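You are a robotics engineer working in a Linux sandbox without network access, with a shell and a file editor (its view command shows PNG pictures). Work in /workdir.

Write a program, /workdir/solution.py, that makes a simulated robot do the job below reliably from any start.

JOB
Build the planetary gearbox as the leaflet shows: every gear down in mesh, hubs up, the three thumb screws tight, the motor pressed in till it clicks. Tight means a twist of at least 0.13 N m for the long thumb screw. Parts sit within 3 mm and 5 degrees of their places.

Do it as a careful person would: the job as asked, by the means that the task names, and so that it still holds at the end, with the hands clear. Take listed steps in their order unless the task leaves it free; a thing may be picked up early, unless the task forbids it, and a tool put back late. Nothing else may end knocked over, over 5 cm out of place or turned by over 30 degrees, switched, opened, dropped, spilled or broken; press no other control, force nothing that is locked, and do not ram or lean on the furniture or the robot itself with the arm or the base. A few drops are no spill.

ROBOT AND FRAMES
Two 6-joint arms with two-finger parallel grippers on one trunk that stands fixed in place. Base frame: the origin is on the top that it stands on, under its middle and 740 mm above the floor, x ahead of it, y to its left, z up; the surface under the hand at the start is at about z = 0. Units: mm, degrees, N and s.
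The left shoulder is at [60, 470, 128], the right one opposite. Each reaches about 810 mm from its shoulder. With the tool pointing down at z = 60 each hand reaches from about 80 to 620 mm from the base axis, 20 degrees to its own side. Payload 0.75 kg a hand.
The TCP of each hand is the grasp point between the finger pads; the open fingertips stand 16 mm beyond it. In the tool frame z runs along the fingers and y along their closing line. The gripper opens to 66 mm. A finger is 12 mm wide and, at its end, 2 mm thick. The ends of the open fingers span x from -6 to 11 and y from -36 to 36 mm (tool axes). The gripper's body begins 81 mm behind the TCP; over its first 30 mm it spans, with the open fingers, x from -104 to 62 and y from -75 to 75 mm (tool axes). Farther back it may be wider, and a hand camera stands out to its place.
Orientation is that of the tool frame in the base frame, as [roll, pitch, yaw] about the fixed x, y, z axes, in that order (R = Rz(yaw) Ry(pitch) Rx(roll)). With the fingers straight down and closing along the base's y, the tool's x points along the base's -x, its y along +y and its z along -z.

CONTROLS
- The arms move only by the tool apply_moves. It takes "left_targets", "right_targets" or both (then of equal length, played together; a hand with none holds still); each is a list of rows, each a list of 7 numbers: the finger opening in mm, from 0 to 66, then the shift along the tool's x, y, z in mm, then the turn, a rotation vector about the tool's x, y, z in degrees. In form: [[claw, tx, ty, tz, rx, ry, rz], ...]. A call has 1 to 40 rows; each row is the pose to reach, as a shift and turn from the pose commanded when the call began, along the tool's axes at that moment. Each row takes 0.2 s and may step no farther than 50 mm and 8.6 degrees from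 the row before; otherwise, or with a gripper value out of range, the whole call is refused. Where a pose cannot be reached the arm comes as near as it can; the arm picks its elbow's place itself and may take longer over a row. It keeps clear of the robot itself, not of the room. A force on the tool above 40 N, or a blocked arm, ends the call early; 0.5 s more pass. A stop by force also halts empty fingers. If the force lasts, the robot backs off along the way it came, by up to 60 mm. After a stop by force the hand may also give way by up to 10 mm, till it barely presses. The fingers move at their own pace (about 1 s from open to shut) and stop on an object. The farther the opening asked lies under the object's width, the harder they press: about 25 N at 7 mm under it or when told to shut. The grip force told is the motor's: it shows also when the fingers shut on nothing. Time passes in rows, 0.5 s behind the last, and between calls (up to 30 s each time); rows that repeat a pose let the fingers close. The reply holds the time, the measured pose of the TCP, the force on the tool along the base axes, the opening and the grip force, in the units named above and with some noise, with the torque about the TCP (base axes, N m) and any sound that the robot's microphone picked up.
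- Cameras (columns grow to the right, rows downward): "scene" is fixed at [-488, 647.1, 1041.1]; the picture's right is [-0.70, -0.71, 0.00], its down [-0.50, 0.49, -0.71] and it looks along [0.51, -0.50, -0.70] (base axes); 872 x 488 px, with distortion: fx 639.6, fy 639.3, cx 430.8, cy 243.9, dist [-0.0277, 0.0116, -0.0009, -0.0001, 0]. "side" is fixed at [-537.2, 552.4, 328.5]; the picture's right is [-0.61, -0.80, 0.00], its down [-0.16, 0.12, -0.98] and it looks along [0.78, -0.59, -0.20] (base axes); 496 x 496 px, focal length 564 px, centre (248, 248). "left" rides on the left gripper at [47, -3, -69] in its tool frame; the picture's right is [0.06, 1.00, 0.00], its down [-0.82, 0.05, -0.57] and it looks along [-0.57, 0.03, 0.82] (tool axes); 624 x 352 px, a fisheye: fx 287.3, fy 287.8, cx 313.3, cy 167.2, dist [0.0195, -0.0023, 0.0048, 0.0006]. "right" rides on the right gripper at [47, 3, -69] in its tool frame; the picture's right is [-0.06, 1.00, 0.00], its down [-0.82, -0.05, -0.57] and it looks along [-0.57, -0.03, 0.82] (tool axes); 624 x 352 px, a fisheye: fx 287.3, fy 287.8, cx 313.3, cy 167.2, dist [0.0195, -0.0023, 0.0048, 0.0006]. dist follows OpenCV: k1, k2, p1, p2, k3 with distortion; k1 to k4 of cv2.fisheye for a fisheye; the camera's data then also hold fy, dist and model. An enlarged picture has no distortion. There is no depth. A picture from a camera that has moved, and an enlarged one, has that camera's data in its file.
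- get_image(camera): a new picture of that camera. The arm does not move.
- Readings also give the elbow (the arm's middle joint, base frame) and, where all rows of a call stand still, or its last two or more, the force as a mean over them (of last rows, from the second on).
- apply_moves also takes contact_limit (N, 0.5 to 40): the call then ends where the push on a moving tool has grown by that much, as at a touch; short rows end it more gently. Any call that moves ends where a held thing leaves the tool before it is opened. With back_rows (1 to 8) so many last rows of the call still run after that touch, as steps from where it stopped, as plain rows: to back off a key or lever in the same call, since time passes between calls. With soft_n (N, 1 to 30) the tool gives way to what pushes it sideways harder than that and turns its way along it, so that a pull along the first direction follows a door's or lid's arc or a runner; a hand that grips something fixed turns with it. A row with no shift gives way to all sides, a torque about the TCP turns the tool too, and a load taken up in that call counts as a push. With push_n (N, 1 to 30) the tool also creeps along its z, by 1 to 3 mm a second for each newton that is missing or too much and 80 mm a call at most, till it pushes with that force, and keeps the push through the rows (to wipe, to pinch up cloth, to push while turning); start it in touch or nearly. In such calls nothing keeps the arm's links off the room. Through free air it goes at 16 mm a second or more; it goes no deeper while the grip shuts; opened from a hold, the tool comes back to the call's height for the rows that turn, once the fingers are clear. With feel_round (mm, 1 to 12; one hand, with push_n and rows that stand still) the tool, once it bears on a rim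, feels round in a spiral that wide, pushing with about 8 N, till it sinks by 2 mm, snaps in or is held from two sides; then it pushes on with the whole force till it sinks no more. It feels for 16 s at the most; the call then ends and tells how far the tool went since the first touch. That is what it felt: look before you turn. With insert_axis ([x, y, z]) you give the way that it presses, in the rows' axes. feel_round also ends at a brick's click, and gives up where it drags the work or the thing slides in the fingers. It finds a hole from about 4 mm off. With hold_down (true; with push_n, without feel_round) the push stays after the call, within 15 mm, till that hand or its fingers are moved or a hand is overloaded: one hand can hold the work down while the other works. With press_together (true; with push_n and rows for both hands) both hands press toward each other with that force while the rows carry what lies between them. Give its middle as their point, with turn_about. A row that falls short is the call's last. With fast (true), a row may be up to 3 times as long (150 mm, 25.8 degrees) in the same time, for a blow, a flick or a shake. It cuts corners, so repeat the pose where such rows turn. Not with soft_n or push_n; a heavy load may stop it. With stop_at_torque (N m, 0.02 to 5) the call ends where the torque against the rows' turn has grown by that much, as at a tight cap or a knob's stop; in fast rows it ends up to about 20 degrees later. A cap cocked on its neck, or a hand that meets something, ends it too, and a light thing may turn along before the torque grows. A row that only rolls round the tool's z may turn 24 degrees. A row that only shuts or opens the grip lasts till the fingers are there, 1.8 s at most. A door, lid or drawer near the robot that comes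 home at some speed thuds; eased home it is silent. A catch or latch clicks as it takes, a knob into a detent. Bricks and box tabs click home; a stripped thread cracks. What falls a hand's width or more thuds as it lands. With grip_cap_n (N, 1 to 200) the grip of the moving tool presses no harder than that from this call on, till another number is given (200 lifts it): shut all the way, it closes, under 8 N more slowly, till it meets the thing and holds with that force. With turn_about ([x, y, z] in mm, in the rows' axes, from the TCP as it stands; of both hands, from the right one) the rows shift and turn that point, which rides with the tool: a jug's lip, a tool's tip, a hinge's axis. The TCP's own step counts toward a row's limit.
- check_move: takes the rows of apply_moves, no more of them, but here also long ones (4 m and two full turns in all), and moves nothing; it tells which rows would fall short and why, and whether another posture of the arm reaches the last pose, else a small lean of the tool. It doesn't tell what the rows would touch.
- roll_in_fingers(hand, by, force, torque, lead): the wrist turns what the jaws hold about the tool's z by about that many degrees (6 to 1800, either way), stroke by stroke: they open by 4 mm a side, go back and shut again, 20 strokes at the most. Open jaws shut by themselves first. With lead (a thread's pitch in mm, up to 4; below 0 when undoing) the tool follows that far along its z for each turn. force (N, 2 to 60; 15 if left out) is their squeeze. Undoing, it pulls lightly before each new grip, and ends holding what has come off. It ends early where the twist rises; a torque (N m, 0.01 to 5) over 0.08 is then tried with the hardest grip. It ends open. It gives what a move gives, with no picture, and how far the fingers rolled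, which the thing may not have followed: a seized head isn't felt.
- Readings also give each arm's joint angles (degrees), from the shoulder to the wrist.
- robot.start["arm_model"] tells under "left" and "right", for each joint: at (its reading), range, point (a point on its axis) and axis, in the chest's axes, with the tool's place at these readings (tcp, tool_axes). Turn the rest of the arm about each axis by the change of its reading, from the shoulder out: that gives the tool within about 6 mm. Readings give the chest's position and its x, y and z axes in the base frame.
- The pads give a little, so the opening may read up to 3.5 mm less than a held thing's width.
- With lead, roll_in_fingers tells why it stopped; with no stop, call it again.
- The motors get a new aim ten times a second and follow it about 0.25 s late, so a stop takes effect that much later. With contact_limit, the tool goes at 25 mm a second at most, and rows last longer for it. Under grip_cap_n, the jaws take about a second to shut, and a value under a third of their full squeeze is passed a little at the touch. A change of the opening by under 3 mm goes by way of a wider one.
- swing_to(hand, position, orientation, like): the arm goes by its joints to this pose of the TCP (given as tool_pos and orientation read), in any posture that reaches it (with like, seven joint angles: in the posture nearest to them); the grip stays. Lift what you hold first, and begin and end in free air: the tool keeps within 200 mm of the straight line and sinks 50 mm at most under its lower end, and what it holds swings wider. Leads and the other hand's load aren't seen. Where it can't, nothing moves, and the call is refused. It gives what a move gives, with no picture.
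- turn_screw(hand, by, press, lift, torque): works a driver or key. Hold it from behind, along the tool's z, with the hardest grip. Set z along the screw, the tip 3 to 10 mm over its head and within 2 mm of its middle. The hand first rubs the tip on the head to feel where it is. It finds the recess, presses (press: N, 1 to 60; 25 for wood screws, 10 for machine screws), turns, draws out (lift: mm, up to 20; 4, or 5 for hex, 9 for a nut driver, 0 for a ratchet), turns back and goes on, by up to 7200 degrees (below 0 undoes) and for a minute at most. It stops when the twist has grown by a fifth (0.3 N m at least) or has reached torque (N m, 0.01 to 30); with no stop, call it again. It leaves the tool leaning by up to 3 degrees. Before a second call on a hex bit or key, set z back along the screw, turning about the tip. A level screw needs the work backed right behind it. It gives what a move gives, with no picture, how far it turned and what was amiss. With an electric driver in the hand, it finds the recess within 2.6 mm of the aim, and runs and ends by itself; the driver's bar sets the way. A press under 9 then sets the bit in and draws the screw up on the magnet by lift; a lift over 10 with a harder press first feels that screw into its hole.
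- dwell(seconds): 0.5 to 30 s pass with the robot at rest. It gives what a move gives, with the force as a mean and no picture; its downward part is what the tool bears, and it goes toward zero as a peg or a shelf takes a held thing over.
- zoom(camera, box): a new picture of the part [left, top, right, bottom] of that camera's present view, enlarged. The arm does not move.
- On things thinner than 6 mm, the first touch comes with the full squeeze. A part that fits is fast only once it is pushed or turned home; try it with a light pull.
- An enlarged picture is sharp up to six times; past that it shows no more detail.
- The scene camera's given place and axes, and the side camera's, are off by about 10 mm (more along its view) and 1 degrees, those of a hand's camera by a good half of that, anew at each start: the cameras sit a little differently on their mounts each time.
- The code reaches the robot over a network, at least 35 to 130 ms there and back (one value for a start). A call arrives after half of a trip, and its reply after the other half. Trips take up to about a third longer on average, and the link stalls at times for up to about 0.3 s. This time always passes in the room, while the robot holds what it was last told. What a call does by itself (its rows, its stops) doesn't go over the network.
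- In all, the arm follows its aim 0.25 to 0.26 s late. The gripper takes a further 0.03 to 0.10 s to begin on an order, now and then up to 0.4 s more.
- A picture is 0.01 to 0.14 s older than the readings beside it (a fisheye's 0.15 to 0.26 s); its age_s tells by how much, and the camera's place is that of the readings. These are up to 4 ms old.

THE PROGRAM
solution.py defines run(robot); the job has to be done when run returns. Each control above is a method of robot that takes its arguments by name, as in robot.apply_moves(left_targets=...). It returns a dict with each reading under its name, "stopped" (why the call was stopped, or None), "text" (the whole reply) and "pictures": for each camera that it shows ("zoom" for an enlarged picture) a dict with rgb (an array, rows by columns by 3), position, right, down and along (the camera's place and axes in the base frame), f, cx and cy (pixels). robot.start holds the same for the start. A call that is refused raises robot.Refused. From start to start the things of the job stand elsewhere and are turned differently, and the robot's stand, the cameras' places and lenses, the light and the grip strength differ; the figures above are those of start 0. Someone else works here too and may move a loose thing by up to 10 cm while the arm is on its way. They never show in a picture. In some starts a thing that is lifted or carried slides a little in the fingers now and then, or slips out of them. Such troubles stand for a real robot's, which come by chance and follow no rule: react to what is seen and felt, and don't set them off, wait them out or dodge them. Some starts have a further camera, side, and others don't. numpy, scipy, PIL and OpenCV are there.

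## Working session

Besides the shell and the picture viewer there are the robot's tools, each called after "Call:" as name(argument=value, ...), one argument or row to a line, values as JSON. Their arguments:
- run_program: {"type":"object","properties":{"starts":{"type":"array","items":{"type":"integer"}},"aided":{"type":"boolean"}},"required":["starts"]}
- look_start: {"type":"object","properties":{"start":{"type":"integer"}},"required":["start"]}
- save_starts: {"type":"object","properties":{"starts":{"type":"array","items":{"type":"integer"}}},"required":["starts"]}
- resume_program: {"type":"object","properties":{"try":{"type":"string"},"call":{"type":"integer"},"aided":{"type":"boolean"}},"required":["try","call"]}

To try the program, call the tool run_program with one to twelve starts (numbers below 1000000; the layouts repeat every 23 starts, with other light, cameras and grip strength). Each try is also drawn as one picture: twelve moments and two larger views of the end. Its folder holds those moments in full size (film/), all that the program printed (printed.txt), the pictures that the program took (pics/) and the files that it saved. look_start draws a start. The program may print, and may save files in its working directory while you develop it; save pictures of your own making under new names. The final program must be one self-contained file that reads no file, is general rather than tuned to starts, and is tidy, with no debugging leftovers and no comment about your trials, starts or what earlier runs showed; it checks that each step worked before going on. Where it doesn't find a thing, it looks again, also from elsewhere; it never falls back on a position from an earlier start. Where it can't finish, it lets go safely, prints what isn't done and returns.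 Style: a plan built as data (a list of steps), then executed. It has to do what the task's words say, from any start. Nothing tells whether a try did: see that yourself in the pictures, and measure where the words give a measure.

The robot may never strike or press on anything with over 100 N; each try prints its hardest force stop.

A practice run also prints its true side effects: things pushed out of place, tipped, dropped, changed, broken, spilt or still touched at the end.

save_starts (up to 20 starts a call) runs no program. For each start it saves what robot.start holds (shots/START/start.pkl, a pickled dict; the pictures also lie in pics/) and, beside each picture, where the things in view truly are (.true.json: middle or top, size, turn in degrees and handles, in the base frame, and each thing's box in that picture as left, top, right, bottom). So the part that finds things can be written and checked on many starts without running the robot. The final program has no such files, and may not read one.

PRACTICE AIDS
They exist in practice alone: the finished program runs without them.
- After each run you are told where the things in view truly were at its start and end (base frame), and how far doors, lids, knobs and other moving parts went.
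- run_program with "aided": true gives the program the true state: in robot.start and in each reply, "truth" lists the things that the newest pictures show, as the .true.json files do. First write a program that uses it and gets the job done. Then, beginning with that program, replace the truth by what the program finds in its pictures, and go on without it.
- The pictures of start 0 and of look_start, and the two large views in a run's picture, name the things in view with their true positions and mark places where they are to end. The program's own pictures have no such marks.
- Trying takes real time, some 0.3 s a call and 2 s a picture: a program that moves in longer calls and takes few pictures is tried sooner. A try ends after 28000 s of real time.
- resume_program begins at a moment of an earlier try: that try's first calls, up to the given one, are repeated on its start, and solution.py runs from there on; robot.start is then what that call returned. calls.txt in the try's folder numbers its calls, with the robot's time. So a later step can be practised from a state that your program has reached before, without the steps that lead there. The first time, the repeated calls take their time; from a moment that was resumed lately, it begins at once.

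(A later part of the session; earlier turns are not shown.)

```bash
cd /workdir && cat src/50_arm.py
```

```text
# ---------------------------------------------------------------- an arm with its gripper and camera

class Trouble(Exception):
    """A step did not work."""


def read_pose(reply, side):
    return pose(Rotation.from_euler("xyz", reply[side + "_orientation"], degrees=True).as_matrix(), reply[side + "_tool_pos"])


def camera_pose(picture):
    axes = np.transpose([picture[key] for key in ("right", "down", "along")])
    return pose(Rotation.from_matrix(axes).as_matrix(), picture["position"])


def between(A, B, step=25.0, degrees=5.5):
    """The poses on the straight way from A to B, without A."""
    spin = turn_vector(B[:3, :3] @ A[:3, :3].T)
    n = max(1, math.ceil(max(norm(B[:3, 3] - A[:3, 3]) / step, math.degrees(norm(spin)) / degrees)))
    return [pose(turn(spin * k) @ A[:3, :3], A[:3, 3] + k * (B[:3, 3] - A[:3, 3])) for k in np.arange(1, n + 1) / n]


def raised(T, height):
    return pose(p=(0, 0, height)) @ T


def tips_at(x, y, z, yaw=0.0, lean=0.0):
    """The tool's pose with the fingers down and their tips at that point; a lean turns the camera's view downward."""
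    return flat(x, y, z, yaw) @ pose(turn([0, math.radians(lean), 0])) @ DOWN @ pose(p=-TIP)


class Arm:
    WRIST = adjoint(pose(p=(0, 0, -200)))
    PLAY = WRIST @ spread(0.25, 0.13, 0.25) @ WRIST.T

    def __init__(self, robot, side, belief):
        self.robot, self.side, self.sign = robot, side, 1 if side == "left" else -1
        self.lens, self.chain = robot.start["pictures"][side], Chain(belief, robot.start, side)
        self.tool = Node(belief, self.chain, np.eye(4), self.PLAY)
        self.fingers = Node(belief, self.tool, np.eye(4), spread(0.1, 0.1, 0.1))
        self.command = self.reading = read_pose(robot.start, side)
        self.mount = inv(self.reading) @ camera_pose(self.lens)
        self.camera = Node(belief, self.tool, self.mount, spread(5, 0.6, 0.6))
        self.opening, self.held, self.pinned = 66.0, None, False
        self.bias, self.heading = np.zeros(6), np.zeros(6)
        self.read(robot.start)

    def read(self, reply):
        self.reply, self.width = reply, reply[self.side + "_width"]
        self.track(read_pose(reply, self.side), np.radians(reply[self.side + "_joint angles"])[Chain.USED])

    def track(self, reading, joints):
        moved = untwist(inv(self.reading) @ reading)
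        self.reading, self.chain.q = reading, self.chain.inverse(reading, joints)
        self.tool.fade(math.exp(-0.02 - norm(moved[:3]) / 80 - norm(moved[3:]) / 0.3), self.PLAY)

    def place(self):
        return self.tool.place()

    def joints_for(self, goal, near=None):
        return self.chain.readings_for(goal @ inv(self.tool.local), self.chain.q if near is None else near)

    def lead(self, q):
        """How far the motors' aim must lie ahead of the joints, against weight and friction."""
        load = max(0.35, self.chain.levers(q)[1])
        weight, friction = np.array([0, -1.2 * load, -0.3, 0, 0, 0]), np.array([0.14, 0.8 * load, 0.3, 0.08, 0.2, 0.15])
        return np.radians(weight + friction * self.heading) + self.bias

    def rows(self, commands):
        steps = [untwist(inv(self.command) @ C) for C in commands]
        return {self.side + "_targets": [[self.opening, *v[:3].tolist(), *np.degrees(v[3:]).tolist()] for v in steps]}

    def send(self, commands, **options):
        """Gives the motors these aims, in as few calls as can be."""
        commands = [C for A, B in zip([self.command, *commands], commands) for C in between(A, B, 48, 8.3)]
        for first in range(0, len(commands), 40):
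            batch = commands[first:first + 40]
            self.read(self.robot.apply_moves(**self.rows(batch), **options))
            self.command = batch[-1]
            fault = self.reply["stopped"] or next((v for k, v in self.reply.items() if "out of reach" in k), None)
            if fault:
                self.command, self.pinned = self.reading, False
                raise Trouble(f"the {self.side} arm did not get through: {fault}")

    def follow(self, goals, rest=0):
        """Takes the tool through these true poses."""
        q, commands = self.chain.q, []
        for goal in goals:
            q, before = self.joints_for(goal, q), q
            self.heading = np.where(np.abs(q - before) > math.radians(0.02), np.sign(q - before), self.heading)
            commands.append(self.chain.forward(q + self.lead(q))[0])
        self.send(commands + commands[-1:] * rest)

    def move(self, goal, rest=0, step=25.0):
        self.follow(between(self.place(), goal, step), rest)

    def swing(self, goal):
        """Goes there by the joints, which also tells anew what the motors aim at."""
        self.heading, self.bias = np.zeros(6), np.zeros(6)
        q = self.joints_for(goal)
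        self.command = self.chain.forward(q + self.lead(q))[0]
        angles = Rotation.from_matrix(self.command[:3, :3]).as_euler("xyz", degrees=True)
        self.read(self.robot.swing_to(hand=self.side, position=self.command[:3, 3].tolist(), orientation=angles.tolist(),
                                      like=np.degrees(np.insert(q, 2, 0)).tolist()))
        self.pinned = True

    def miss(self, goal, point=TIP):
        """How far that point of the tool is from where the goal puts it."""
        return carry(self.place(), point) - carry(goal, point)

    def arrive(self, goal, rest=2):
        """Comes down onto the goal. The joints' friction is then the same each time, so that the miss can be learnt."""
        start = raised(goal, 9)
        self.follow(between(self.place(), start) + [raised(goal, h) for h in (9, 6.5, 4.5, 2.5, 1, 0)], rest)
        miss = self.joints_for(goal) - self.chain.q
        self.bias = np.clip(self.bias + (0.9 if norm(self.miss(goal)) > 1.5 else 0.6) * miss, -0.03, 0.03)

    def settle(self, goal, tolerance, point=TIP, height=1.0, tries=7, rest=2):
        for attempt in range(tries):
            self.arrive(goal, rest)
            miss = self.miss(goal, point)
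            if norm(miss[:2]) < tolerance * (1 + 0.1 * attempt) and abs(miss[2]) < height:
                return

    def sink(self, depth, step=2.0, rest=1):
        """Goes on straight down from where the tool is, with the motors' aim as far ahead as it is now."""
        q, start = self.chain.q, self.place()
        ahead = self.chain.inverse(self.command, q) - q
        commands = [self.chain.forward(self.joints_for(goal) + ahead)[0] for goal in between(start, raised(start, -depth), step)]
        self.send(commands + commands[-1:] * rest)

    def grip(self, opening, rest=1):
        self.opening = float(np.clip(opening, 0, 66))
        self.send([self.command] * (1 + rest))

    def reaches(self, goals):
        """Whether the arm can go through these poses without meeting its limits or the robot."""
        q, commands = self.chain.q, []
        for goal in goals:
            q = self.joints_for(goal, q)
            if (np.abs(q - self.chain.limits.mean(1)) > np.ptp(self.chain.limits, axis=1) / 2 - 0.1).any():
                return False
            commands.append(self.chain.forward(q)[0])
        return not any("fall short" in key for key in self.robot.check_move(**self.rows(commands)))

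    def picture(self, points, margin=1.1):
        """An enlarged picture that holds these points of the base frame."""
        seen = carry(inv(self.camera.place()), points)
        seen = seen[:, :2] / np.maximum(seen[:, 2:], 10)
        (u, v), half = (seen.max(0) + seen.min(0)) / 2, np.clip(margin * np.ptp(seen, axis=0).max() / 2, 0.19, 0.8)
        u, v = np.clip(u, half - 1.3, 1.3 - half), np.clip(v, -0.55, 0.55)
        lens = np.array([[self.lens["f"], 0, self.lens["cx"]], [0, self.lens["fy"], self.lens["cy"]], [0, 0, 1]])
        left, middle, right = cv2.fisheye.distortPoints(np.array([[[u - half, v], [u, v], [u + half, v]]]), lens,
                                                        np.array(self.lens["dist"], float))[0]
        rows, columns = self.lens["rgb"].shape[:2]
        y = float(np.clip((left[1] + 2 * middle[1] + right[1]) / 4, 11, rows - 11))
        box = [max(0.0, float(left[0])), y - 10, min(float(columns), float(right[0])), y + 10]
        picture = self.robot.zoom(camera=self.side, box=box)["pictures"]["zoom"]
        self.track(camera_pose(picture) @ inv(self.mount), self.chain.q)
        return View(picture)
```

```bash
cd /workdir && cat src/60_cell.py
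```

```text
# ---------------------------------------------------------------- seeing and getting about

VANTAGES = ((170, 150), (170, 300), (70, 300), (70, 170), (270, 230), (270, 60))
GAUGING = ((0, 0, 134, 0, 0), (0, 30, 114, -70, 0), (10, -40, 104, 35, 12), (0, 110, 154, -50, -10))


def hull(part):
    """Points of the base frame that enclose the part."""
    ring = [polar(part.kind.radius, a) for a in range(0, 360, 30)]
    return carry(part.place(), [[x, y, z] for x, y in ring for z in (0, part.kind.height)])


class Cell:
    """The two arms and all that they know of the table."""

    def __init__(self, robot):
        self.belief = Belief()
        self.arms = {side: Arm(robot, side, self.belief) for side in ("left", "right")}
        self.loose, self.built, self.holders = [], [], []
        self.stand = self.active = None

    # seeing

    def blur(self, frame, node, shape):
        """The errors of a fit that its edges do not show: those of the lens and of the model."""
        middle = shape.points.mean(0)
        eye = inv(self.belief.between(frame, node)[0])[:3, 3] - middle
        angle = math.degrees(0.08 / norm(shape.points - middle, axis=1).mean())
        noise = spread(0.05 + 0.0003 * norm(eye), angle, angle)
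        noise[:3, :3] += 0.003 ** 2 * np.outer(eye, eye)
        return adjoint(pose(p=middle)) @ noise @ adjoint(pose(p=middle)).T

    def screens(self, arm, place, without=None):
        """What may hide a thing at that place from the arm's camera."""
        back = inv(arm.camera.place())
        near = [p for p in self.built + self.loose if norm(p.place()[:2, 3] - place[:2, 3]) < 130]
        things = [(p.kind.shape, back @ p.place(), 0.6) for p in near + [arm.held] if p and p is not without]
        things += [(holder_shape(*p.kind.holder), back @ p.place(), 0.6) for p in near if p in self.loose and p.kind.holder]
        return [(finger_shape(round(arm.width)), back @ arm.place(), 1.5), *things]

    def observe(self, arm, view, part):
        """Fits the part to the picture and learns from it, if it is there."""
        shape, T = part.kind.shape, self.belief.between(arm.camera, part)[0]
        noise, others = self.blur(arm.camera, part, shape), self.screens(arm, part.place(), part)
        fit = view.locate(shape, T, self.belief.doubt(arm.camera, part) + noise, others)
        seen = view.bears_out(shape, fit, others)
        if seen:
            self.belief.learn(arm.camera, part, fit, noise)
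        return seen

    def look(self, arm, part, margin=1.25):
        return self.observe(arm, arm.picture(hull(part), margin), part)

    def look_at_work(self, arm):
        """Sees the gearbox anew, and what the hand holds over it."""
        marks = [p for p in self.built if p.kind.radius > 20]
        top = marks[-1].place()[2, 3] + marks[-1].kind.height
        frame = carry(self.stand.place(), [[*polar(60, a), z] for a in range(0, 360, 30) for z in (top - 25, top)])
        view = arm.picture(frame, 1.0)
        seen = [self.observe(arm, view, part) for part in marks[::-1]]
        return any(seen)

    def spot(self, arm, view, kind):
        """Adds the parts of that kind which the picture shows and which are not yet known."""
        camera = arm.camera.place()
        taken = [(p.kind.shape, inv(camera) @ p.place()) for p in self.built + self.loose]
        for score, x, y, yaw in view.spot(camera, kind.outline, kind.rests + kind.level, self.missing(kind) + 2, taken):
            if self.missing(kind) < 1 or score < (0.18 if kind.shape.colour else 0.3):
                break
            if any(norm(p.place()[:2, 3] - (x, y)) < 14 for p in self.loose):
                continue
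            place = flat(x, y, kind.rests, yaw)
            ray = carry(inv(place), camera[:3, 3]) - (0, 0, kind.level)
            doubt = spread(2, 0.7, 120)
            doubt[:3, :3] += 5 ** 2 * np.outer(ray, ray) / ray[2] ** 2
            others = self.screens(arm, place)
            if kind.holder:
                others.append((holder_shape(*kind.holder), inv(camera) @ place, 2))
            fit = view.locate(kind.shape, inv(camera) @ place, doubt, others)
            if view.bears_out(kind.shape, fit, others, 0.27):
                self.loose.append(Part(self.belief, kind, arm.camera, fit.T, doubt * np.r_[np.ones(5), 0.002]))
                self.loose[-1].hang_on(None)
                if not self.look(arm, self.loose[-1], 1.5):
                    self.loose.pop()

    def missing(self, kind):
        held = [arm.held for arm in self.arms.values() if arm.held]
        return kind.count - sum(p.kind is kind for p in self.built + self.loose + held)

    def overlook(self, x, y):
        """A wide picture from high over that place."""
        arm = self.arm_at(y)
        arm.opening = 66.0
        self.travel(arm, tips_at(x, y, 195, lean=20), rest=4)
        return arm, arm.picture(carry(arm.camera.place(), [[-0.62, -0.62, 1], [0.62, 0.62, 1]] * np.array(100)), 1.0)

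    def scan(self, x, y):
        arm, view = self.overlook(x, y)
        for kind in LOOSE:
            if self.missing(kind) > 0:
                self.spot(arm, view, kind)

    def find(self, kind, near=None):
        """The loose part of that kind that is nearest to the stand; looks round for one if none is known."""
        near = self.stand.place()[:2, 3] if near is None else near
        for x, y in sorted(((x, s * y) for x, y in VANTAGES for s in (1, -1)), key=lambda v: norm(v - near + (40, 0))):
            if any(p.kind is kind for p in self.loose):
                break
            self.scan(x, y)
        parts = [p for p in self.loose if p.kind is kind]
        if not parts:
            raise Trouble(f"no {kind.name} is to be seen")
        return min(parts, key=lambda p: norm(p.place()[:2, 3] - self.stand.place()[:2, 3]))

    # getting about

    def arm_at(self, y):
        """The arm on that side, with the other one out of its way."""
        arm = self.arms["left" if y > 0 else "right"]
        if self.active not in (None, arm):
            self.park(self.active)
        self.active = arm
        return arm

    def park(self, arm):
        self.travel(arm, tips_at(200, 320 * arm.sign, 205))

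    def clear_height(self, arm, T):
        """The height of the TCP at which the hand, at that pose, passes over everything with what it holds."""
        discs = [(carry(T, TIP), arm.opening / 2 + 22), (carry(T, [0, 0, -58]), 115)]
        if arm.held:
            discs.append((carry(T @ arm.held.local, [0, 0, -arm.held.kind.below]), arm.held.kind.radius))
        things = [(p.place()[:3, 3] + (0, 0, p.kind.height), min(p.kind.radius, 60)) for p in self.built + self.loose]
        things += [*self.holders, (np.array([0, 0, 25.0]), 1000)]
        return T[2, 3] + 16 + max(top[2] - low[2] for low, size in discs for top, radius in things
                                  if norm(top[:2] - low[:2]) < size + radius + 15)

    def travel(self, arm, goal, rest=0):
        """Goes up, across and down to the goal, round the trunk and over all that is known."""
        if not arm.pinned:
            height = max(8.0, self.clear_height(arm, arm.place()) - arm.place()[2, 3])
            arm.send([raised(arm.command, height)])
            arm.swing(raised(arm.place(), 4))
        start = arm.place()
        way = [start, *between(start, goal, 18)]
        least = min(145, norm(start[:2, 3]), norm(goal[:2, 3]))
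        way = [pose(p=np.r_[T[:2, 3] * max(0.0, least / norm(T[:2, 3]) - 1), 0]) @ T for T in way]
        run = np.cumsum([0] + [norm(B[:2, 3] - A[:2, 3]) for A, B in zip(way, way[1:])])
        if run[-1] < 12:
            return arm.follow(way[1:], rest)
        needs = np.array([self.clear_height(arm, T) for T in way])
        needs[[0, -1]] = np.maximum(needs[[0, -1]], (start[2, 3], goal[2, 3]))
        rising = np.maximum.accumulate(needs)
        heights = np.minimum(rising, np.maximum.accumulate(needs[::-1])[::-1])
        heights = (heights[None] - 0.9 * np.abs(run[None] - run[:, None])).max(1)
        way = [raised(T, z - T[2, 3]) for T, z in zip(way, heights)]
        arm.follow([*between(start, way[0], 15), *way, *between(way[-1], goal, 15)], rest)

    # getting to know the robot and the table

    def gauge_camera(self, arm):
        """Finds how the camera sits on the hand, from where it sees the fingers."""
        good = 0
        for opening in (46, 62, 30, 54, 38):
            arm.grip(opening, rest=3)
            shape = finger_shape(opening)
            view = arm.picture(carry(arm.place(), [[3, side * (opening / 2 + 16), 5] for side in (-1, 1)]), 1.2)
            T, noise = self.belief.between(arm.camera, arm.fingers)[0], self.blur(arm.camera, arm.fingers, shape)
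            fit = view.locate(shape, T, self.belief.doubt(arm.camera, arm.fingers) + noise)
            if fit.score > 0.5:
                self.belief.learn(arm.camera, arm.fingers, fit, noise)
                good += 1
            if good == 2:
                return
        raise Trouble(f"the {arm.side} camera does not show the fingers")

    def find_stand(self):
        for x, y in ((150, 40), (150, -40), (230, 60), (230, -60)):
            arm, view = self.overlook(x, y)
            camera = arm.camera.place()
            for _, x, y, _ in view.spot(camera, STAND.outline, STAND.level, 2):
                fit = view.locate(STAND.shape, inv(camera) @ flat(x, y), spread((5, 5, 8), 3, 120), self.screens(arm, camera))
                if fit.score > 0.35:
                    place = camera @ fit.T
                    return Part(self.belief, STAND, None, flat(*place[:2, 3], 0, yaw_of(place)), spread((25, 25, 0.3), 0.05, 5))
        raise Trouble("the stand is not to be seen")

    def gauge_arm(self, arm):
        """Finds how far the joints stand off their readings, from views of the stand in different postures."""
        x, y = self.stand.place()[:2, 3]
        for dx, dy, z, yaw, lean in GAUGING:
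            self.travel(arm, tips_at(x + dx, y + arm.sign * dy, z, arm.sign * yaw, lean), rest=4)
            if not self.look(arm, self.stand, 0.9):
                self.stand.loosen(spread((3, 3, 0), 0, 2))

    def survey(self):
        """Gauges the cameras and the arms, and finds the stand and the parts."""
        for arm in self.arms.values():
            arm.swing(tips_at(200, 320 * arm.sign, 205))
            self.gauge_camera(arm)
        self.stand = self.find_stand()
        self.built.append(self.stand)
        for sign in (self.active.sign, -self.active.sign):
            self.gauge_arm(self.arm_at(sign))
            for x, y in VANTAGES[:4]:
                self.scan(x, sign * y)
```

```bash
cd /workdir && cat src/70_build.py src/80_plan.py dev/x_steps.py dev/tail.py dev/build.py
```

```text
# ---------------------------------------------------------------- picking up and putting in

@dataclass
class Seat:
    """Where a part belongs, in the frame of the part that it sits on."""
    kind: Kind
    on: Kind
    at: tuple
    entry: float        # how high over its seat the part first meets what guides it
    yaw: float = 0.0
    mesh: int = 0       # how far a gear must be turned for each degree that its carrier stands turned


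class Builder(Cell):
    """Moves parts from the table into the gearbox."""

    def last(self, kind):
        return next(p for p in reversed(self.built) if p.kind is kind)

    def poses_in(self, seat):
        """The poses that the part may have in its seat, in the frame of the part under it."""
        carrier = yaw_of(self.belief.between(self.stand, self.last(seat.on))[0])
        yaw = seat.yaw + wrap(seat.mesh * carrier, 30)
        return [flat(*seat.at, yaw + a) for a in np.arange(0, 359, seat.kind.shape.period or 15)]

    @staticmethod
    def grips(kind):
        """The tool's poses, in the part's frame, at which it can be held."""
        away, z = kind.grip
        angles = range(kind.grip_start, 360, kind.grip_step)
        if away:
            return [tips_at(*polar(away, a), z, a + side) for a in angles for side in (-90, 90)]
        return [tips_at(0, 0, z, a) for a in angles]

    @staticmethod
    def strain(arm, T):
        return wrap(yaw_of(T @ DOWN) + 10 * arm.sign) ** 2

    def choose_grip(self, arm, part, seat):
        """The grip, and the part's turn in its seat, with which the wrist has the least to do."""
        base, options = self.last(seat.on).place(), []
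        for grip in self.grips(part.kind):
            put = min((base @ T @ grip for T in self.poses_in(seat)), key=lambda T: self.strain(arm, T))
            options.append((self.strain(arm, part.place() @ grip) + 2 * self.strain(arm, put), grip, put))
        for _, grip, put in sorted(options, key=lambda option: option[0])[:12]:
            take = part.place() @ grip
            if arm.reaches([raised(take, 60), take]) and arm.reaches([raised(put, 60), put]):
                return grip
        raise Trouble(f"the {part.kind.name} is out of reach")

    def resight(self, arm, part):
        """Sees a loose part anew. One that is gone from its place is forgotten."""
        for doubt in (spread((1, 1, 0.3), 0.3, 1.5), spread((7, 7, 1), 0.5, 20)):
            part.loosen(doubt)
            if self.look(arm, part):
                return
        self.loose.remove(part)
        raise Trouble(f"the {part.kind.name} is no longer where it was")

    def inspect(self, arm):
        """Sees how the part sits in the fingers."""
        part = arm.held
        if arm.width > part.kind.width - 5:
            for doubt in (spread(0.3, 0.6, 0.5), spread(2.5, 5, 6)):
                part.loosen(doubt, about=inv(part.local)[:3] @ np.r_[TIP, 1])
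                if self.look(arm, part, 1.1):
                    return
        raise Trouble(f"the {part.kind.name} is not in the fingers")

    def pick(self, part, seat):
        kind, arm = part.kind, self.arm_at(part.place()[1, 3])
        grip, over = self.choose_grip(arm, part, seat), kind.height - kind.grip[1]
        arm.opening = min(66.0, kind.width + 14)
        self.travel(arm, raised(part.place() @ grip, over + 22), rest=4)
        self.resight(arm, part)
        arm.settle(raised(upright(part.place()) @ grip, over + 2), 1.0, rest=4)
        self.resight(arm, part)
        goal = upright(part.place()) @ grip
        arm.settle(goal, 0.8, height=0.7, tries=3)
        if norm(arm.miss(goal)) > 2.5:
            raise Trouble(f"the fingers did not get round the {kind.name}")
        arm.grip(kind.width - 9)
        self.loose.remove(part)
        if kind.holder:
            self.holders.append((carry(part.place(), (0, 0, kind.holder[1])), kind.holder[0]))
        arm.held = part
        part.hang_on(arm.tool)
        part.loosen(spread((0.7, 0.7, 0.3), 1, 2), about=inv(part.local)[:3] @ np.r_[TIP, 1])
        draw = kind.holder[1] + kind.below if kind.holder else 0
        arm.move(raised(arm.place(), draw + 12), rest=4, step=8)
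        self.inspect(arm)
        return arm

    def goal_in(self, arm, seat):
        """The tool's pose at which the held part sits in its seat."""
        base = self.last(seat.on).place()
        return min((base @ T @ inv(arm.held.local) for T in self.poses_in(seat)),
                   key=lambda T: self.strain(arm, T) + wrap(yaw_of(T @ DOWN) - yaw_of(arm.place() @ DOWN)) ** 2)

    def offset(self, part, seat):
        """How the part stands off its seat: the shift, the tilt and the turn."""
        T = self.belief.between(self.last(seat.on), part)[0]
        period = seat.kind.shape.period
        turned_by = wrap(yaw_of(T) - yaw_of(self.poses_in(seat)[0]), period) if period > 15 else 0.0
        return T[:3, 3] - seat.at, tilt_of(T), turned_by

    def insert(self, arm, seat):
        part = arm.held
        for attempt in range(4):
            self.travel(arm, raised(self.goal_in(arm, seat), seat.entry + 9), rest=4)
            self.inspect(arm)
            self.look_at_work(arm)
            arm.settle(raised(self.goal_in(arm, seat), seat.entry + 2.5), 0.4, part.local[:3, 3])
            arm.sink(self.offset(part, seat)[0][2] + 2.5, rest=4)
            self.inspect(arm)
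            self.look_at_work(arm)
            if self.offset(part, seat)[0][2] < 1.5:
                return
        raise Trouble(f"the {seat.kind.name} does not go in")

    def release(self, arm, seat):
        part = arm.held
        part.hang_on(self.last(seat.on))
        arm.held = None
        self.built.append(part)
        arm.grip(part.kind.width + 8)
        arm.move(raised(arm.place(), part.kind.height - part.kind.grip[1] + 14), rest=4, step=6)
        part.loosen(spread(0.7, 1, 1))
        self.look_at_work(arm)
        return part

    def fit_part(self, seat):
        arm = self.pick(self.find(seat.kind), seat)
        self.insert(arm, seat)
        part = self.release(arm, seat)
        if part.kind.radius < 20:
            self.look(arm, part)
        self.offset(part, seat)

# ---------------------------------------------------------------- the plan

PLAN = [
    ("the bearing into the stand", Builder.fit_part, Seat(BEARING, STAND, (0, 0, 36.6), 3.5)),
    ("the blue carrier into the bearing", Builder.fit_part, Seat(BLUE, STAND, (0, 0, 18.4), 26.5, 60)),
    ("the lower ring gear onto the stand", Builder.fit_part, Seat(RING, STAND, (0, 0, 31.6), 3.2)),
    *[(f"planet gear {n} onto the blue carrier", Builder.fit_part, Seat(PLANET, BLUE, (*pin, 32.6), 15.4, 15, -3))
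      for n, pin in enumerate(PINS, 1)],
    ("the green carrier between the planets", Builder.fit_part, Seat(GREEN, BLUE, (0, 0, 32.6), 8.8, 0, 3)),
    ("the upper ring gear onto the lower", Builder.fit_part, Seat(RING, STAND, (0, 0, 56.5), 3.2)),
    *[(f"planet gear {n} onto the green carrier", Builder.fit_part, Seat(PLANET, GREEN, (*pin, 24.6), 15.4, 15, -3))
      for n, pin in enumerate(PINS, 4)],
    ("the sun gear between the planets", Builder.fit_part, Seat(SUN, GREEN, (0, 0, 24.6), 8.8, 0, 3)),
    ("the lid onto the ring gears", Builder.fit_part, Seat(LID, STAND, (0, 0, 81.4), 4)),
]
def run(robot):
    resume = globals().get("RESUME")
    robot = Recorder(robot, int(resume.split("_")[-1][:-4]) if resume else 0)
    try:
        if resume:
            cell, first, _ = load_state(resume, robot)
        else:
            cell, first = Builder(robot), 0
            cell.survey()
        for index, (title, act, what) in list(enumerate(PLAN))[first:globals().get("LAST", 99)]:
            save_state(cell, index)
            log("=====", index, title)
            act(cell, what)
        save_state(cell, index + 1)
        print("all done")
    except Exception:
        log(traceback.format_exc()); print(locals().get("title"), traceback.format_exc()[-200:])
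    finally:
        finish()
    print("cpu", round(time.process_time()))


# ================================================================ development harness
import os, pickle, sys, time, traceback
np.set_printoptions(precision=2, suppress=True, linewidth=200)
DEV = dict(call=0, t=0.0, log=None, overlay=False, n=0, truth=None)


def log(*a):
    if DEV["log"] is None:
        DEV["log"] = open("log.txt", "w")
    print(f"[{DEV['call']} {DEV['t']:.0f}s]", *a, file=DEV["log"], flush=True)


class Recorder:
    def __init__(self, robot, first=0):
        self.robot, self.start, self.Refused = robot, robot.start, robot.Refused
        self.file = open("calls.pkl", "wb")
        DEV["call"] = first
        pickle.dump(("start", first, dict(robot.start)), self.file)

    def __getattr__(self, name):
        def call(**k):
            try:
                reply = getattr(self.robot, name)(**k)
            except self.Refused as e:
                log("REFUSED", name, e)
                pickle.dump((name, k, str(e)), self.file); self.file.flush()
                raise
            DEV["call"] += 1
            DEV["t"] = reply.get("t", DEV["t"])
            slim = dict(reply)
            slim["pictures"] = {c: {**p, "rgb": cv2.imencode(".png", p["rgb"], [cv2.IMWRITE_PNG_COMPRESSION, 1])[1]} for c, p in reply.get("pictures", {}).items()}
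            pickle.dump((name, k, slim), self.file); self.file.flush()
            note(name, k, reply)
            return reply
        return call


def note(name, k, reply):
    odd = {key: v for key, v in reply.items() if not key.startswith(("left_", "right_", "chest")) and key not in ("text", "t", "pictures", "truth") and v and "allow a turn" not in key}
    if odd and name not in ("zoom",):
        log("   *", name, str(odd)[:500])


class Dumper(pickle.Pickler):
    def persistent_id(self, obj):
        if type(obj).__name__ in ("Recorder", "Replay"):
            return "robot"
        if isinstance(obj, (type, Kind)) or callable(obj):
            for name, value in globals().items():
                if value is obj and (isinstance(obj, Kind) or getattr(obj, "__module__", None) == Kind.__module__):
                    return name


def load_state(path, robot):
    class Loader(pickle.Unpickler):
        def persistent_load(self, name):
            return robot if name == "robot" else globals()[name]
    return Loader(open(path, "rb")).load()


def save_state(cell, index):
    with open(f"state_{index:02d}_{DEV['call']}.pkl", "wb") as f:
        Dumper(f).dump((cell, index, DEV["call"]))


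def ypr(T):
    return f"{T[:3, 3]} yaw {yaw_of(T):.1f} tilt {np.degrees(turn_vector(flat(yaw=-yaw_of(T))[:3, :3] @ T[:3, :3]))[:2]}"


def overlay(v, shape, T, others, sc=1.0, gam=.7):
    im = cv2.resize((255 * (v.rgb / v.rgb.max()) ** gam).astype('uint8')[..., ::-1], None, fx=sc, fy=sc, interpolation=cv2.INTER_CUBIC)
    _, P, t = v.samples(shape, T, others)
    if len(P) > 1:
        px, n, _ = v.normals(T, P, t); off, w = v.candidates(px, n, 3); g = (w * np.exp(-.5 * off ** 2)).max(1)
        for p, gg in zip((px + .5) * sc - .5, g):
            cv2.circle(im, (int(p[0] * 8), int(p[1] * 8)), 8, (0, 255, 0) if gg > .35 else (255, 0, 255), -1, cv2.LINE_AA, 3)
    return im


_locate = View.locate
def locate(self, shape, T, covariance, others=()):
    t0 = time.process_time()
    fit = _locate(self, shape, T, covariance, others)
    name = next((k.name for k in (STAND, *LOOSE) if k.shape is shape), "fingers")
    d = untwist(inv(T) @ fit.T)
    log(f"      fit {name}: {fit.score:.2f} n{fit.count} paint {self.painted_share(shape, fit.T, others):.1f} d {d[:3]} {np.degrees(d[3:])} "
        f"chi {math.sqrt(d @ np.linalg.solve(covariance, d)):.1f} f{self.f:.0f} {time.process_time() - t0:.1f}s")
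    if DEV["overlay"] is True or DEV["overlay"] and DEV["overlay"][0] <= DEV["call"] <= DEV["overlay"][1]:
        os.makedirs("ov", exist_ok=True); DEV["n"] += 1
        cv2.imwrite(f"ov/{DEV['call']:04d}_{DEV['n']:03d}_{name.split()[0]}.jpg", overlay(self, shape, fit.T, others))
    return fit
View.locate = locate


def traced(cls, name, after=None):
    plain = getattr(cls, name)
    def call(self, *a, **k):
        try:
            out = plain(self, *a, **k)
        except Trouble as e:
            log("  TROUBLE in", name, ":", e)
            raise
        if after:
            log(" ", name, after(self, out, *a, **k))
        return out
    setattr(cls, name, call)


def force(arm):
    return np.array(arm.reply.get(arm.side + "_mean force", arm.reply[arm.side + "_contact_force"]))

traced(Arm, "arrive", lambda arm, out, goal, *a, **k: f"  miss {arm.miss(goal)} turn {np.degrees(turn_vector(arm.place()[:3, :3] @ goal[:3, :3].T))} F {force(arm)}")
traced(Arm, "sink", lambda arm, out, depth, *a, **k: f"{depth:.1f} tips {carry(arm.place(), TIP)} F {force(arm)}")
traced(Arm, "grip", lambda arm, out, *a, **k: f"{a} width {arm.width} force {arm.reply[arm.side + '_grip_force']} tips {carry(arm.place(), TIP)} F {force(arm)}")
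traced(Cell, "travel", lambda cell, out, arm, goal, *a, **k: f"{arm.side} to {carry(goal, TIP)} yaw {yaw_of(goal @ DOWN):.0f} miss {arm.miss(goal)}")
traced(Cell, "survey", lambda cell, out: "".join(f"\n      {p.kind.name} {ypr(p.place())}" for p in cell.built + cell.loose))
traced(Cell, "gauge_camera", lambda cell, out, arm: f"{untwist(inv(arm.mount) @ arm.camera.local) * [1, 1, 1, 57.3, 57.3, 57.3]}")
traced(Cell, "gauge_arm", lambda cell, out, arm: f"{np.degrees(arm.chain.errors)} cam {untwist(inv(arm.mount) @ arm.camera.local) * [1, 1, 1, 57.3, 57.3, 57.3]} stand {ypr(cell.stand.place())}")


VIEWS = []
_picture = Arm.picture
def picture(self, *a, **k):
    view = _picture(self, *a, **k)
    view.record = dict(call=DEV["call"], side=self.side, camera=self.camera.place(), tool=self.place(), width=self.width, fits=[],
                       held=self.held.kind.name if self.held else None)
    VIEWS.append(view.record)
    return view
Arm.picture = picture

_observe = Cell.observe
def observe(self, arm, view, part, *a, **k):
    seen = _observe(self, arm, view, part, *a, **k)
    names = {id(kind.shape): kind.name for kind in (STAND, *LOOSE)}
    view.record["fits"].append(dict(kind=part.kind.name, slot=part.slots.start, seen=seen, held=part is arm.held, built=part in self.built,
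                                    T=inv(arm.camera.place()) @ part.place(), camera=arm.camera.place(), stand=self.stand.place() if self.stand else None,
                                    others=[(names.get(id(o[0]), "other"), *o[1:]) for o in self.screens(arm, part.place(), part)]))
    return seen
Cell.observe = observe


def finish():
    pickle.dump(VIEWS, open("views.pkl", "wb"))

traced(Builder, "offset", lambda b, out, part, seat: f"{part.kind.name} {out[0]} tilt {out[1]:.1f} turn {out[2]:.1f}")
traced(Builder, "inspect", lambda b, out, arm: f"width {arm.width} tips in part {carry(inv(arm.held.local), TIP)} {ypr(DOWN @ arm.held.local)}")
traced(Builder, "resight", lambda b, out, arm, part: ypr(part.place()))
"""build.py [final | dev [extra.py ...]]: writes solution.py"""
import sys,glob
text='\n'.join(open(f).read() for f in sorted(glob.glob('/workdir/src/*.py')))
if sys.argv[1]!='final':
    text+=open('/workdir/dev/tail.py').read()+''.join('\n'+open(f).read() for f in sys.argv[2:])
import os
out=os.environ.get('OUT','/workdir/solution.py')
compile(text,out,'exec'); open(out,'w').write(text); print(out,len(text.splitlines()),'lines')
```

```bash
cd /workdir && ls runs runs/012_start1 view shots start0/pics | head -120; cat dev/eng.py dev/replay.py dev/mock.py dev/sub.py dev/mont.py
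```

```text
runs:
003_start2
004_start0
005_start0
005_start1
005_start2
006_start0
006_start1
007_start1
007_start2
008_start3
008_start4
008_start5
008_start6
009_start1
009_start4
009_start7
010_start1
010_start4
011_start0
011_start1
011_start4
011_start7
012_start0
012_start1
012_start7

runs/012_start1:
calls.pkl
calls.txt
film
film.png
log.txt
pics
printed.txt
solution.py
state_00_64.pkl
state_01_89.pkl
state_02_113.pkl
state_03_140.pkl
state_04_167.pkl
state_05_194.pkl
state_06_222.pkl
state_07_245.pkl
state_08_270.pkl
state_09_298.pkl
state_10_323.pkl
state_11_347.pkl
state_12_373.pkl
state_13_401.pkl
views.pkl

shots:
0
1
10
11
12
13
14
15
16
17
18
19
2
20
21
22
3
4
5
6
7
8
9

start0/pics:
000_left.json
000_left.png
000_right.json
000_right.png
000_scene.json
000_scene.png
000_side.json
000_side.png

view:
m1.png
m2.png
o_bearing.png
o_carrier.png
o_lid.png
o_motor.png
o_planet.png
o_ring.png
o_stand.png
o_sun.png
scenes0.png
scenes1.png
scenes2.png
scenes3.png
import pickle,glob,sys,time,json,os,types
for f in sorted(glob.glob('/workdir/src/[0-5]*.py')): exec(open(f).read())
np.set_printoptions(precision=2,suppress=True,linewidth=200)
campose=camera_pose
KINDS={k.name:k for k in (STAND,*LOOSE)}
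def overlay(v,items,sc=1.5,gam=.7):
    im=cv2.resize((255*(v.rgb/v.rgb.max())**gam).astype('uint8')[...,::-1],None,fx=sc,fy=sc,interpolation=cv2.INTER_CUBIC)
    for shape,T,others in items:
        _,P,t=v.samples(shape,T,others)
        if len(P)<2: continue
        px,n,_=v.normals(T,P,t); off,w=v.candidates(px,n,3); g=(w*np.exp(-.5*off**2)).max(1)
        for p,gg in zip((px+.5)*sc-.5,g): cv2.circle(im,(int(p[0]*8),int(p[1]*8)),8,(0,255,0) if gg>.35 else (255,0,255),-1,cv2.LINE_AA,3)
    return im
def sheet(ims,name,cols=3):
    h=max(i.shape[0] for i in ims); w=max(i.shape[1] for i in ims)
    ims=[cv2.copyMakeBorder(i,0,h-i.shape[0],0,w-i.shape[1],cv2.BORDER_CONSTANT) for i in ims]
    while len(ims)%cols: ims.append(np.zeros_like(ims[0]))
    cv2.imwrite(name,np.vstack([np.hstack(ims[i:i+cols]) for i in range(0,len(ims),cols)]))
def calls(run):
    """call number -> (name, arguments, reply)"""
    f=open(run+'/calls.pkl','rb'); _,n,start=pickle.load(f); out={n:('start',{},start)}
    while True:
        try: c=pickle.load(f)
        except (EOFError,pickle.UnpicklingError): return out
        if not isinstance(c[2],str): n+=1; out[n]=c
def pic(c):
    p=dict(next(iter(c[2]['pictures'].values()))); p['rgb']=cv2.imdecode(p['rgb'],1); return p
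"""replay.py RUN [first last (overlay range)]: runs the build /tmp/replay.py (or solution.py) on a try's recorded replies."""
import sys,os,pickle,cv2,types,shutil
folder=os.path.abspath(sys.argv[1]); src=os.environ.get('SRC','/workdir/solution.py')
mod=types.ModuleType('sol'); sys.modules['sol']=mod; exec(compile(open(src).read(),src,'exec'),mod.__dict__)
class End(BaseException): pass
class Replay:
    class Refused(Exception): pass
    def __init__(s):
        s.f=open(folder+'/calls.pkl','rb'); _,s.first,s.start=pickle.load(s.f); mod.DEV['call']=s.first
    def __getattr__(s,name):
        def call(**k):
            try: n,kk,r=pickle.load(s.f)
            except EOFError: raise End('end of record')
            if n!=name: raise End(f'diverged at {mod.DEV["call"]}: wanted {name}, recorded {n}')
            if isinstance(r,str): raise s.Refused(r)
            mod.DEV['call']+=1; mod.DEV['t']=r.get('t',mod.DEV['t'])
            if len(sys.argv)>3 and mod.DEV['call']>int(sys.argv[3]): raise End('range done')
            for p in r['pictures'].values(): p['rgb']=cv2.imdecode(p['rgb'],1)
            mod.note(name,k,r)
            return r
        return call
mod.Recorder=lambda robot,first=0: robot
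if len(sys.argv)>3: mod.DEV['overlay']=(int(sys.argv[2]),int(sys.argv[3]))
if os.environ.get('STATE'): 
    import glob
    mod.REPLAY_STATE=glob.glob(folder+f"/state_{int(os.environ['STATE']):02d}_*.pkl")[0]
out=os.environ.get('DIR','/tmp/rp'); shutil.rmtree(out,ignore_errors=True); os.makedirs(out); os.chdir(out)
try: mod.run(Replay())
except End as e: print(e)
"""Kinematic stand-in, only to catch typos before a real try."""
import pickle,sys,types,numpy as np,os,cv2
from scipy.spatial.transform import Rotation as R
mod=types.ModuleType('sol'); sys.modules['sol']=mod; exec(compile(open('/workdir/solution.py').read(),'/workdir/solution.py','exec'),mod.__dict__)
class Robot:
    class Refused(Exception): pass
    def __init__(s):
        s.start=pickle.load(open('/workdir/shots/0/start.pkl','rb')); s.s={k:v for k,v in s.start.items() if k not in('arm_model',)}; s.s['pictures']={}
        s.M={d:np.linalg.inv(mod.read_pose(s.start,d))@mod.camera_pose(s.start['pictures'][d]) for d in('left','right')}
        s.ch={d:mod.Chain(mod.Belief(),s.start,d) for d in s.M}
    def done(s,side):
        c=s.ch[side]; c.q=c.inverse(mod.read_pose(s.s,side),c.q); s.s[side+'_joint angles']=np.degrees(np.insert(c.q,2,0)); return dict(s.s)
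    def apply_moves(s,**k):
        for side in ('left','right'):
            if side+'_targets' in k:
                rows=np.array(k[side+'_targets']); d=np.diff(np.vstack([np.zeros(7),rows])[:,1:],axis=0)
                assert len(rows)<=40 and np.linalg.norm(d[:,:3],axis=1).max()<50 and np.linalg.norm(d[:,3:],axis=1).max()<8.7
                r=rows[-1]; Q=R.from_euler('xyz',s.s[side+'_orientation'],degrees=True); s.s[side+'_width']=min(66,r[0]+7)
                s.s[side+'_tool_pos']=list(s.s[side+'_tool_pos']+Q.apply(r[1:4])); s.s[side+'_orientation']=list((Q*R.from_rotvec(r[4:],degrees=True)).as_euler('xyz',degrees=True))
                return s.done(side)
    def swing_to(s,hand,position,orientation,like=None,**k):
        s.s[hand+'_tool_pos']=position; s.s[hand+'_orientation']=orientation; s.ch[hand].q=np.radians(like)[[0,1,3,4,5,6]]; return s.done(hand)
    def check_move(s,**k): return {'pictures':{}}
    def zoom(s,camera,box):
        assert box[0]<box[2] and box[1]<box[3]
        C=mod.read_pose(s.s,camera)@s.M[camera]; p=pickle.load(open('/workdir/runs/008_start3/st_L00.pkl','rb'))
        return {'pictures':{'zoom':dict(rgb=p['rgb'],f=p['f'],cx=p['cx'],cy=p['cy'],position=C[:3,3],right=C[:3,0],down=C[:3,1],along=C[:3,2])}}
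_l=mod.View.locate
def fake(self,shape,T,c,o=()):
    return mod.Fit(T,np.eye(6),.9,100)
mod.View.spot=lambda s,cam,o,l,m,t=():[(.9,cam[0,3]+20+25*i,cam[1,3]+l-40,0) for i in range(m)]
mod.Arm.lead=lambda s,q:s.bias
mod.View.locate=fake; mod.View.painted_share=lambda *a:1.
os.makedirs('/tmp/mock',exist_ok=True); os.chdir('/tmp/mock'); mod.run(Robot()); print('ok')
def sub(p,*pairs):
    p='/workdir/'+p; s=open(p).read()
    for a,b in pairs:
        assert s.count(a)==1,(p,a,s.count(a)); s=s.replace(a,b)
    open(p,'w').write(s)
import sys,cv2,numpy as np
out=sys.argv[1]; cols=int(sys.argv[2]); sc=float(sys.argv[3]); fs=sys.argv[4:]
ims=[cv2.imread(f) for f in fs]
h=max(i.shape[0] for i in ims); w=max(i.shape[1] for i in ims)
ims=[cv2.copyMakeBorder(i,0,h-i.shape[0],0,w-i.shape[1],cv2.BORDER_CONSTANT) for i in ims]
ims=[cv2.resize(i,None,fx=sc,fy=sc,interpolation=cv2.INTER_AREA if sc<1 else cv2.INTER_CUBIC) for i in ims]
for i,f in zip(ims,fs): cv2.putText(i,f.split('/')[-1][:-4],(4,14),0,0.45,(0,255,255),1)
while len(ims)%cols: ims.append(np.zeros_like(ims[0]))
cv2.imwrite(out,np.vstack([np.hstack(ims[i:i+cols]) for i in range(0,len(ims),cols)]))
```

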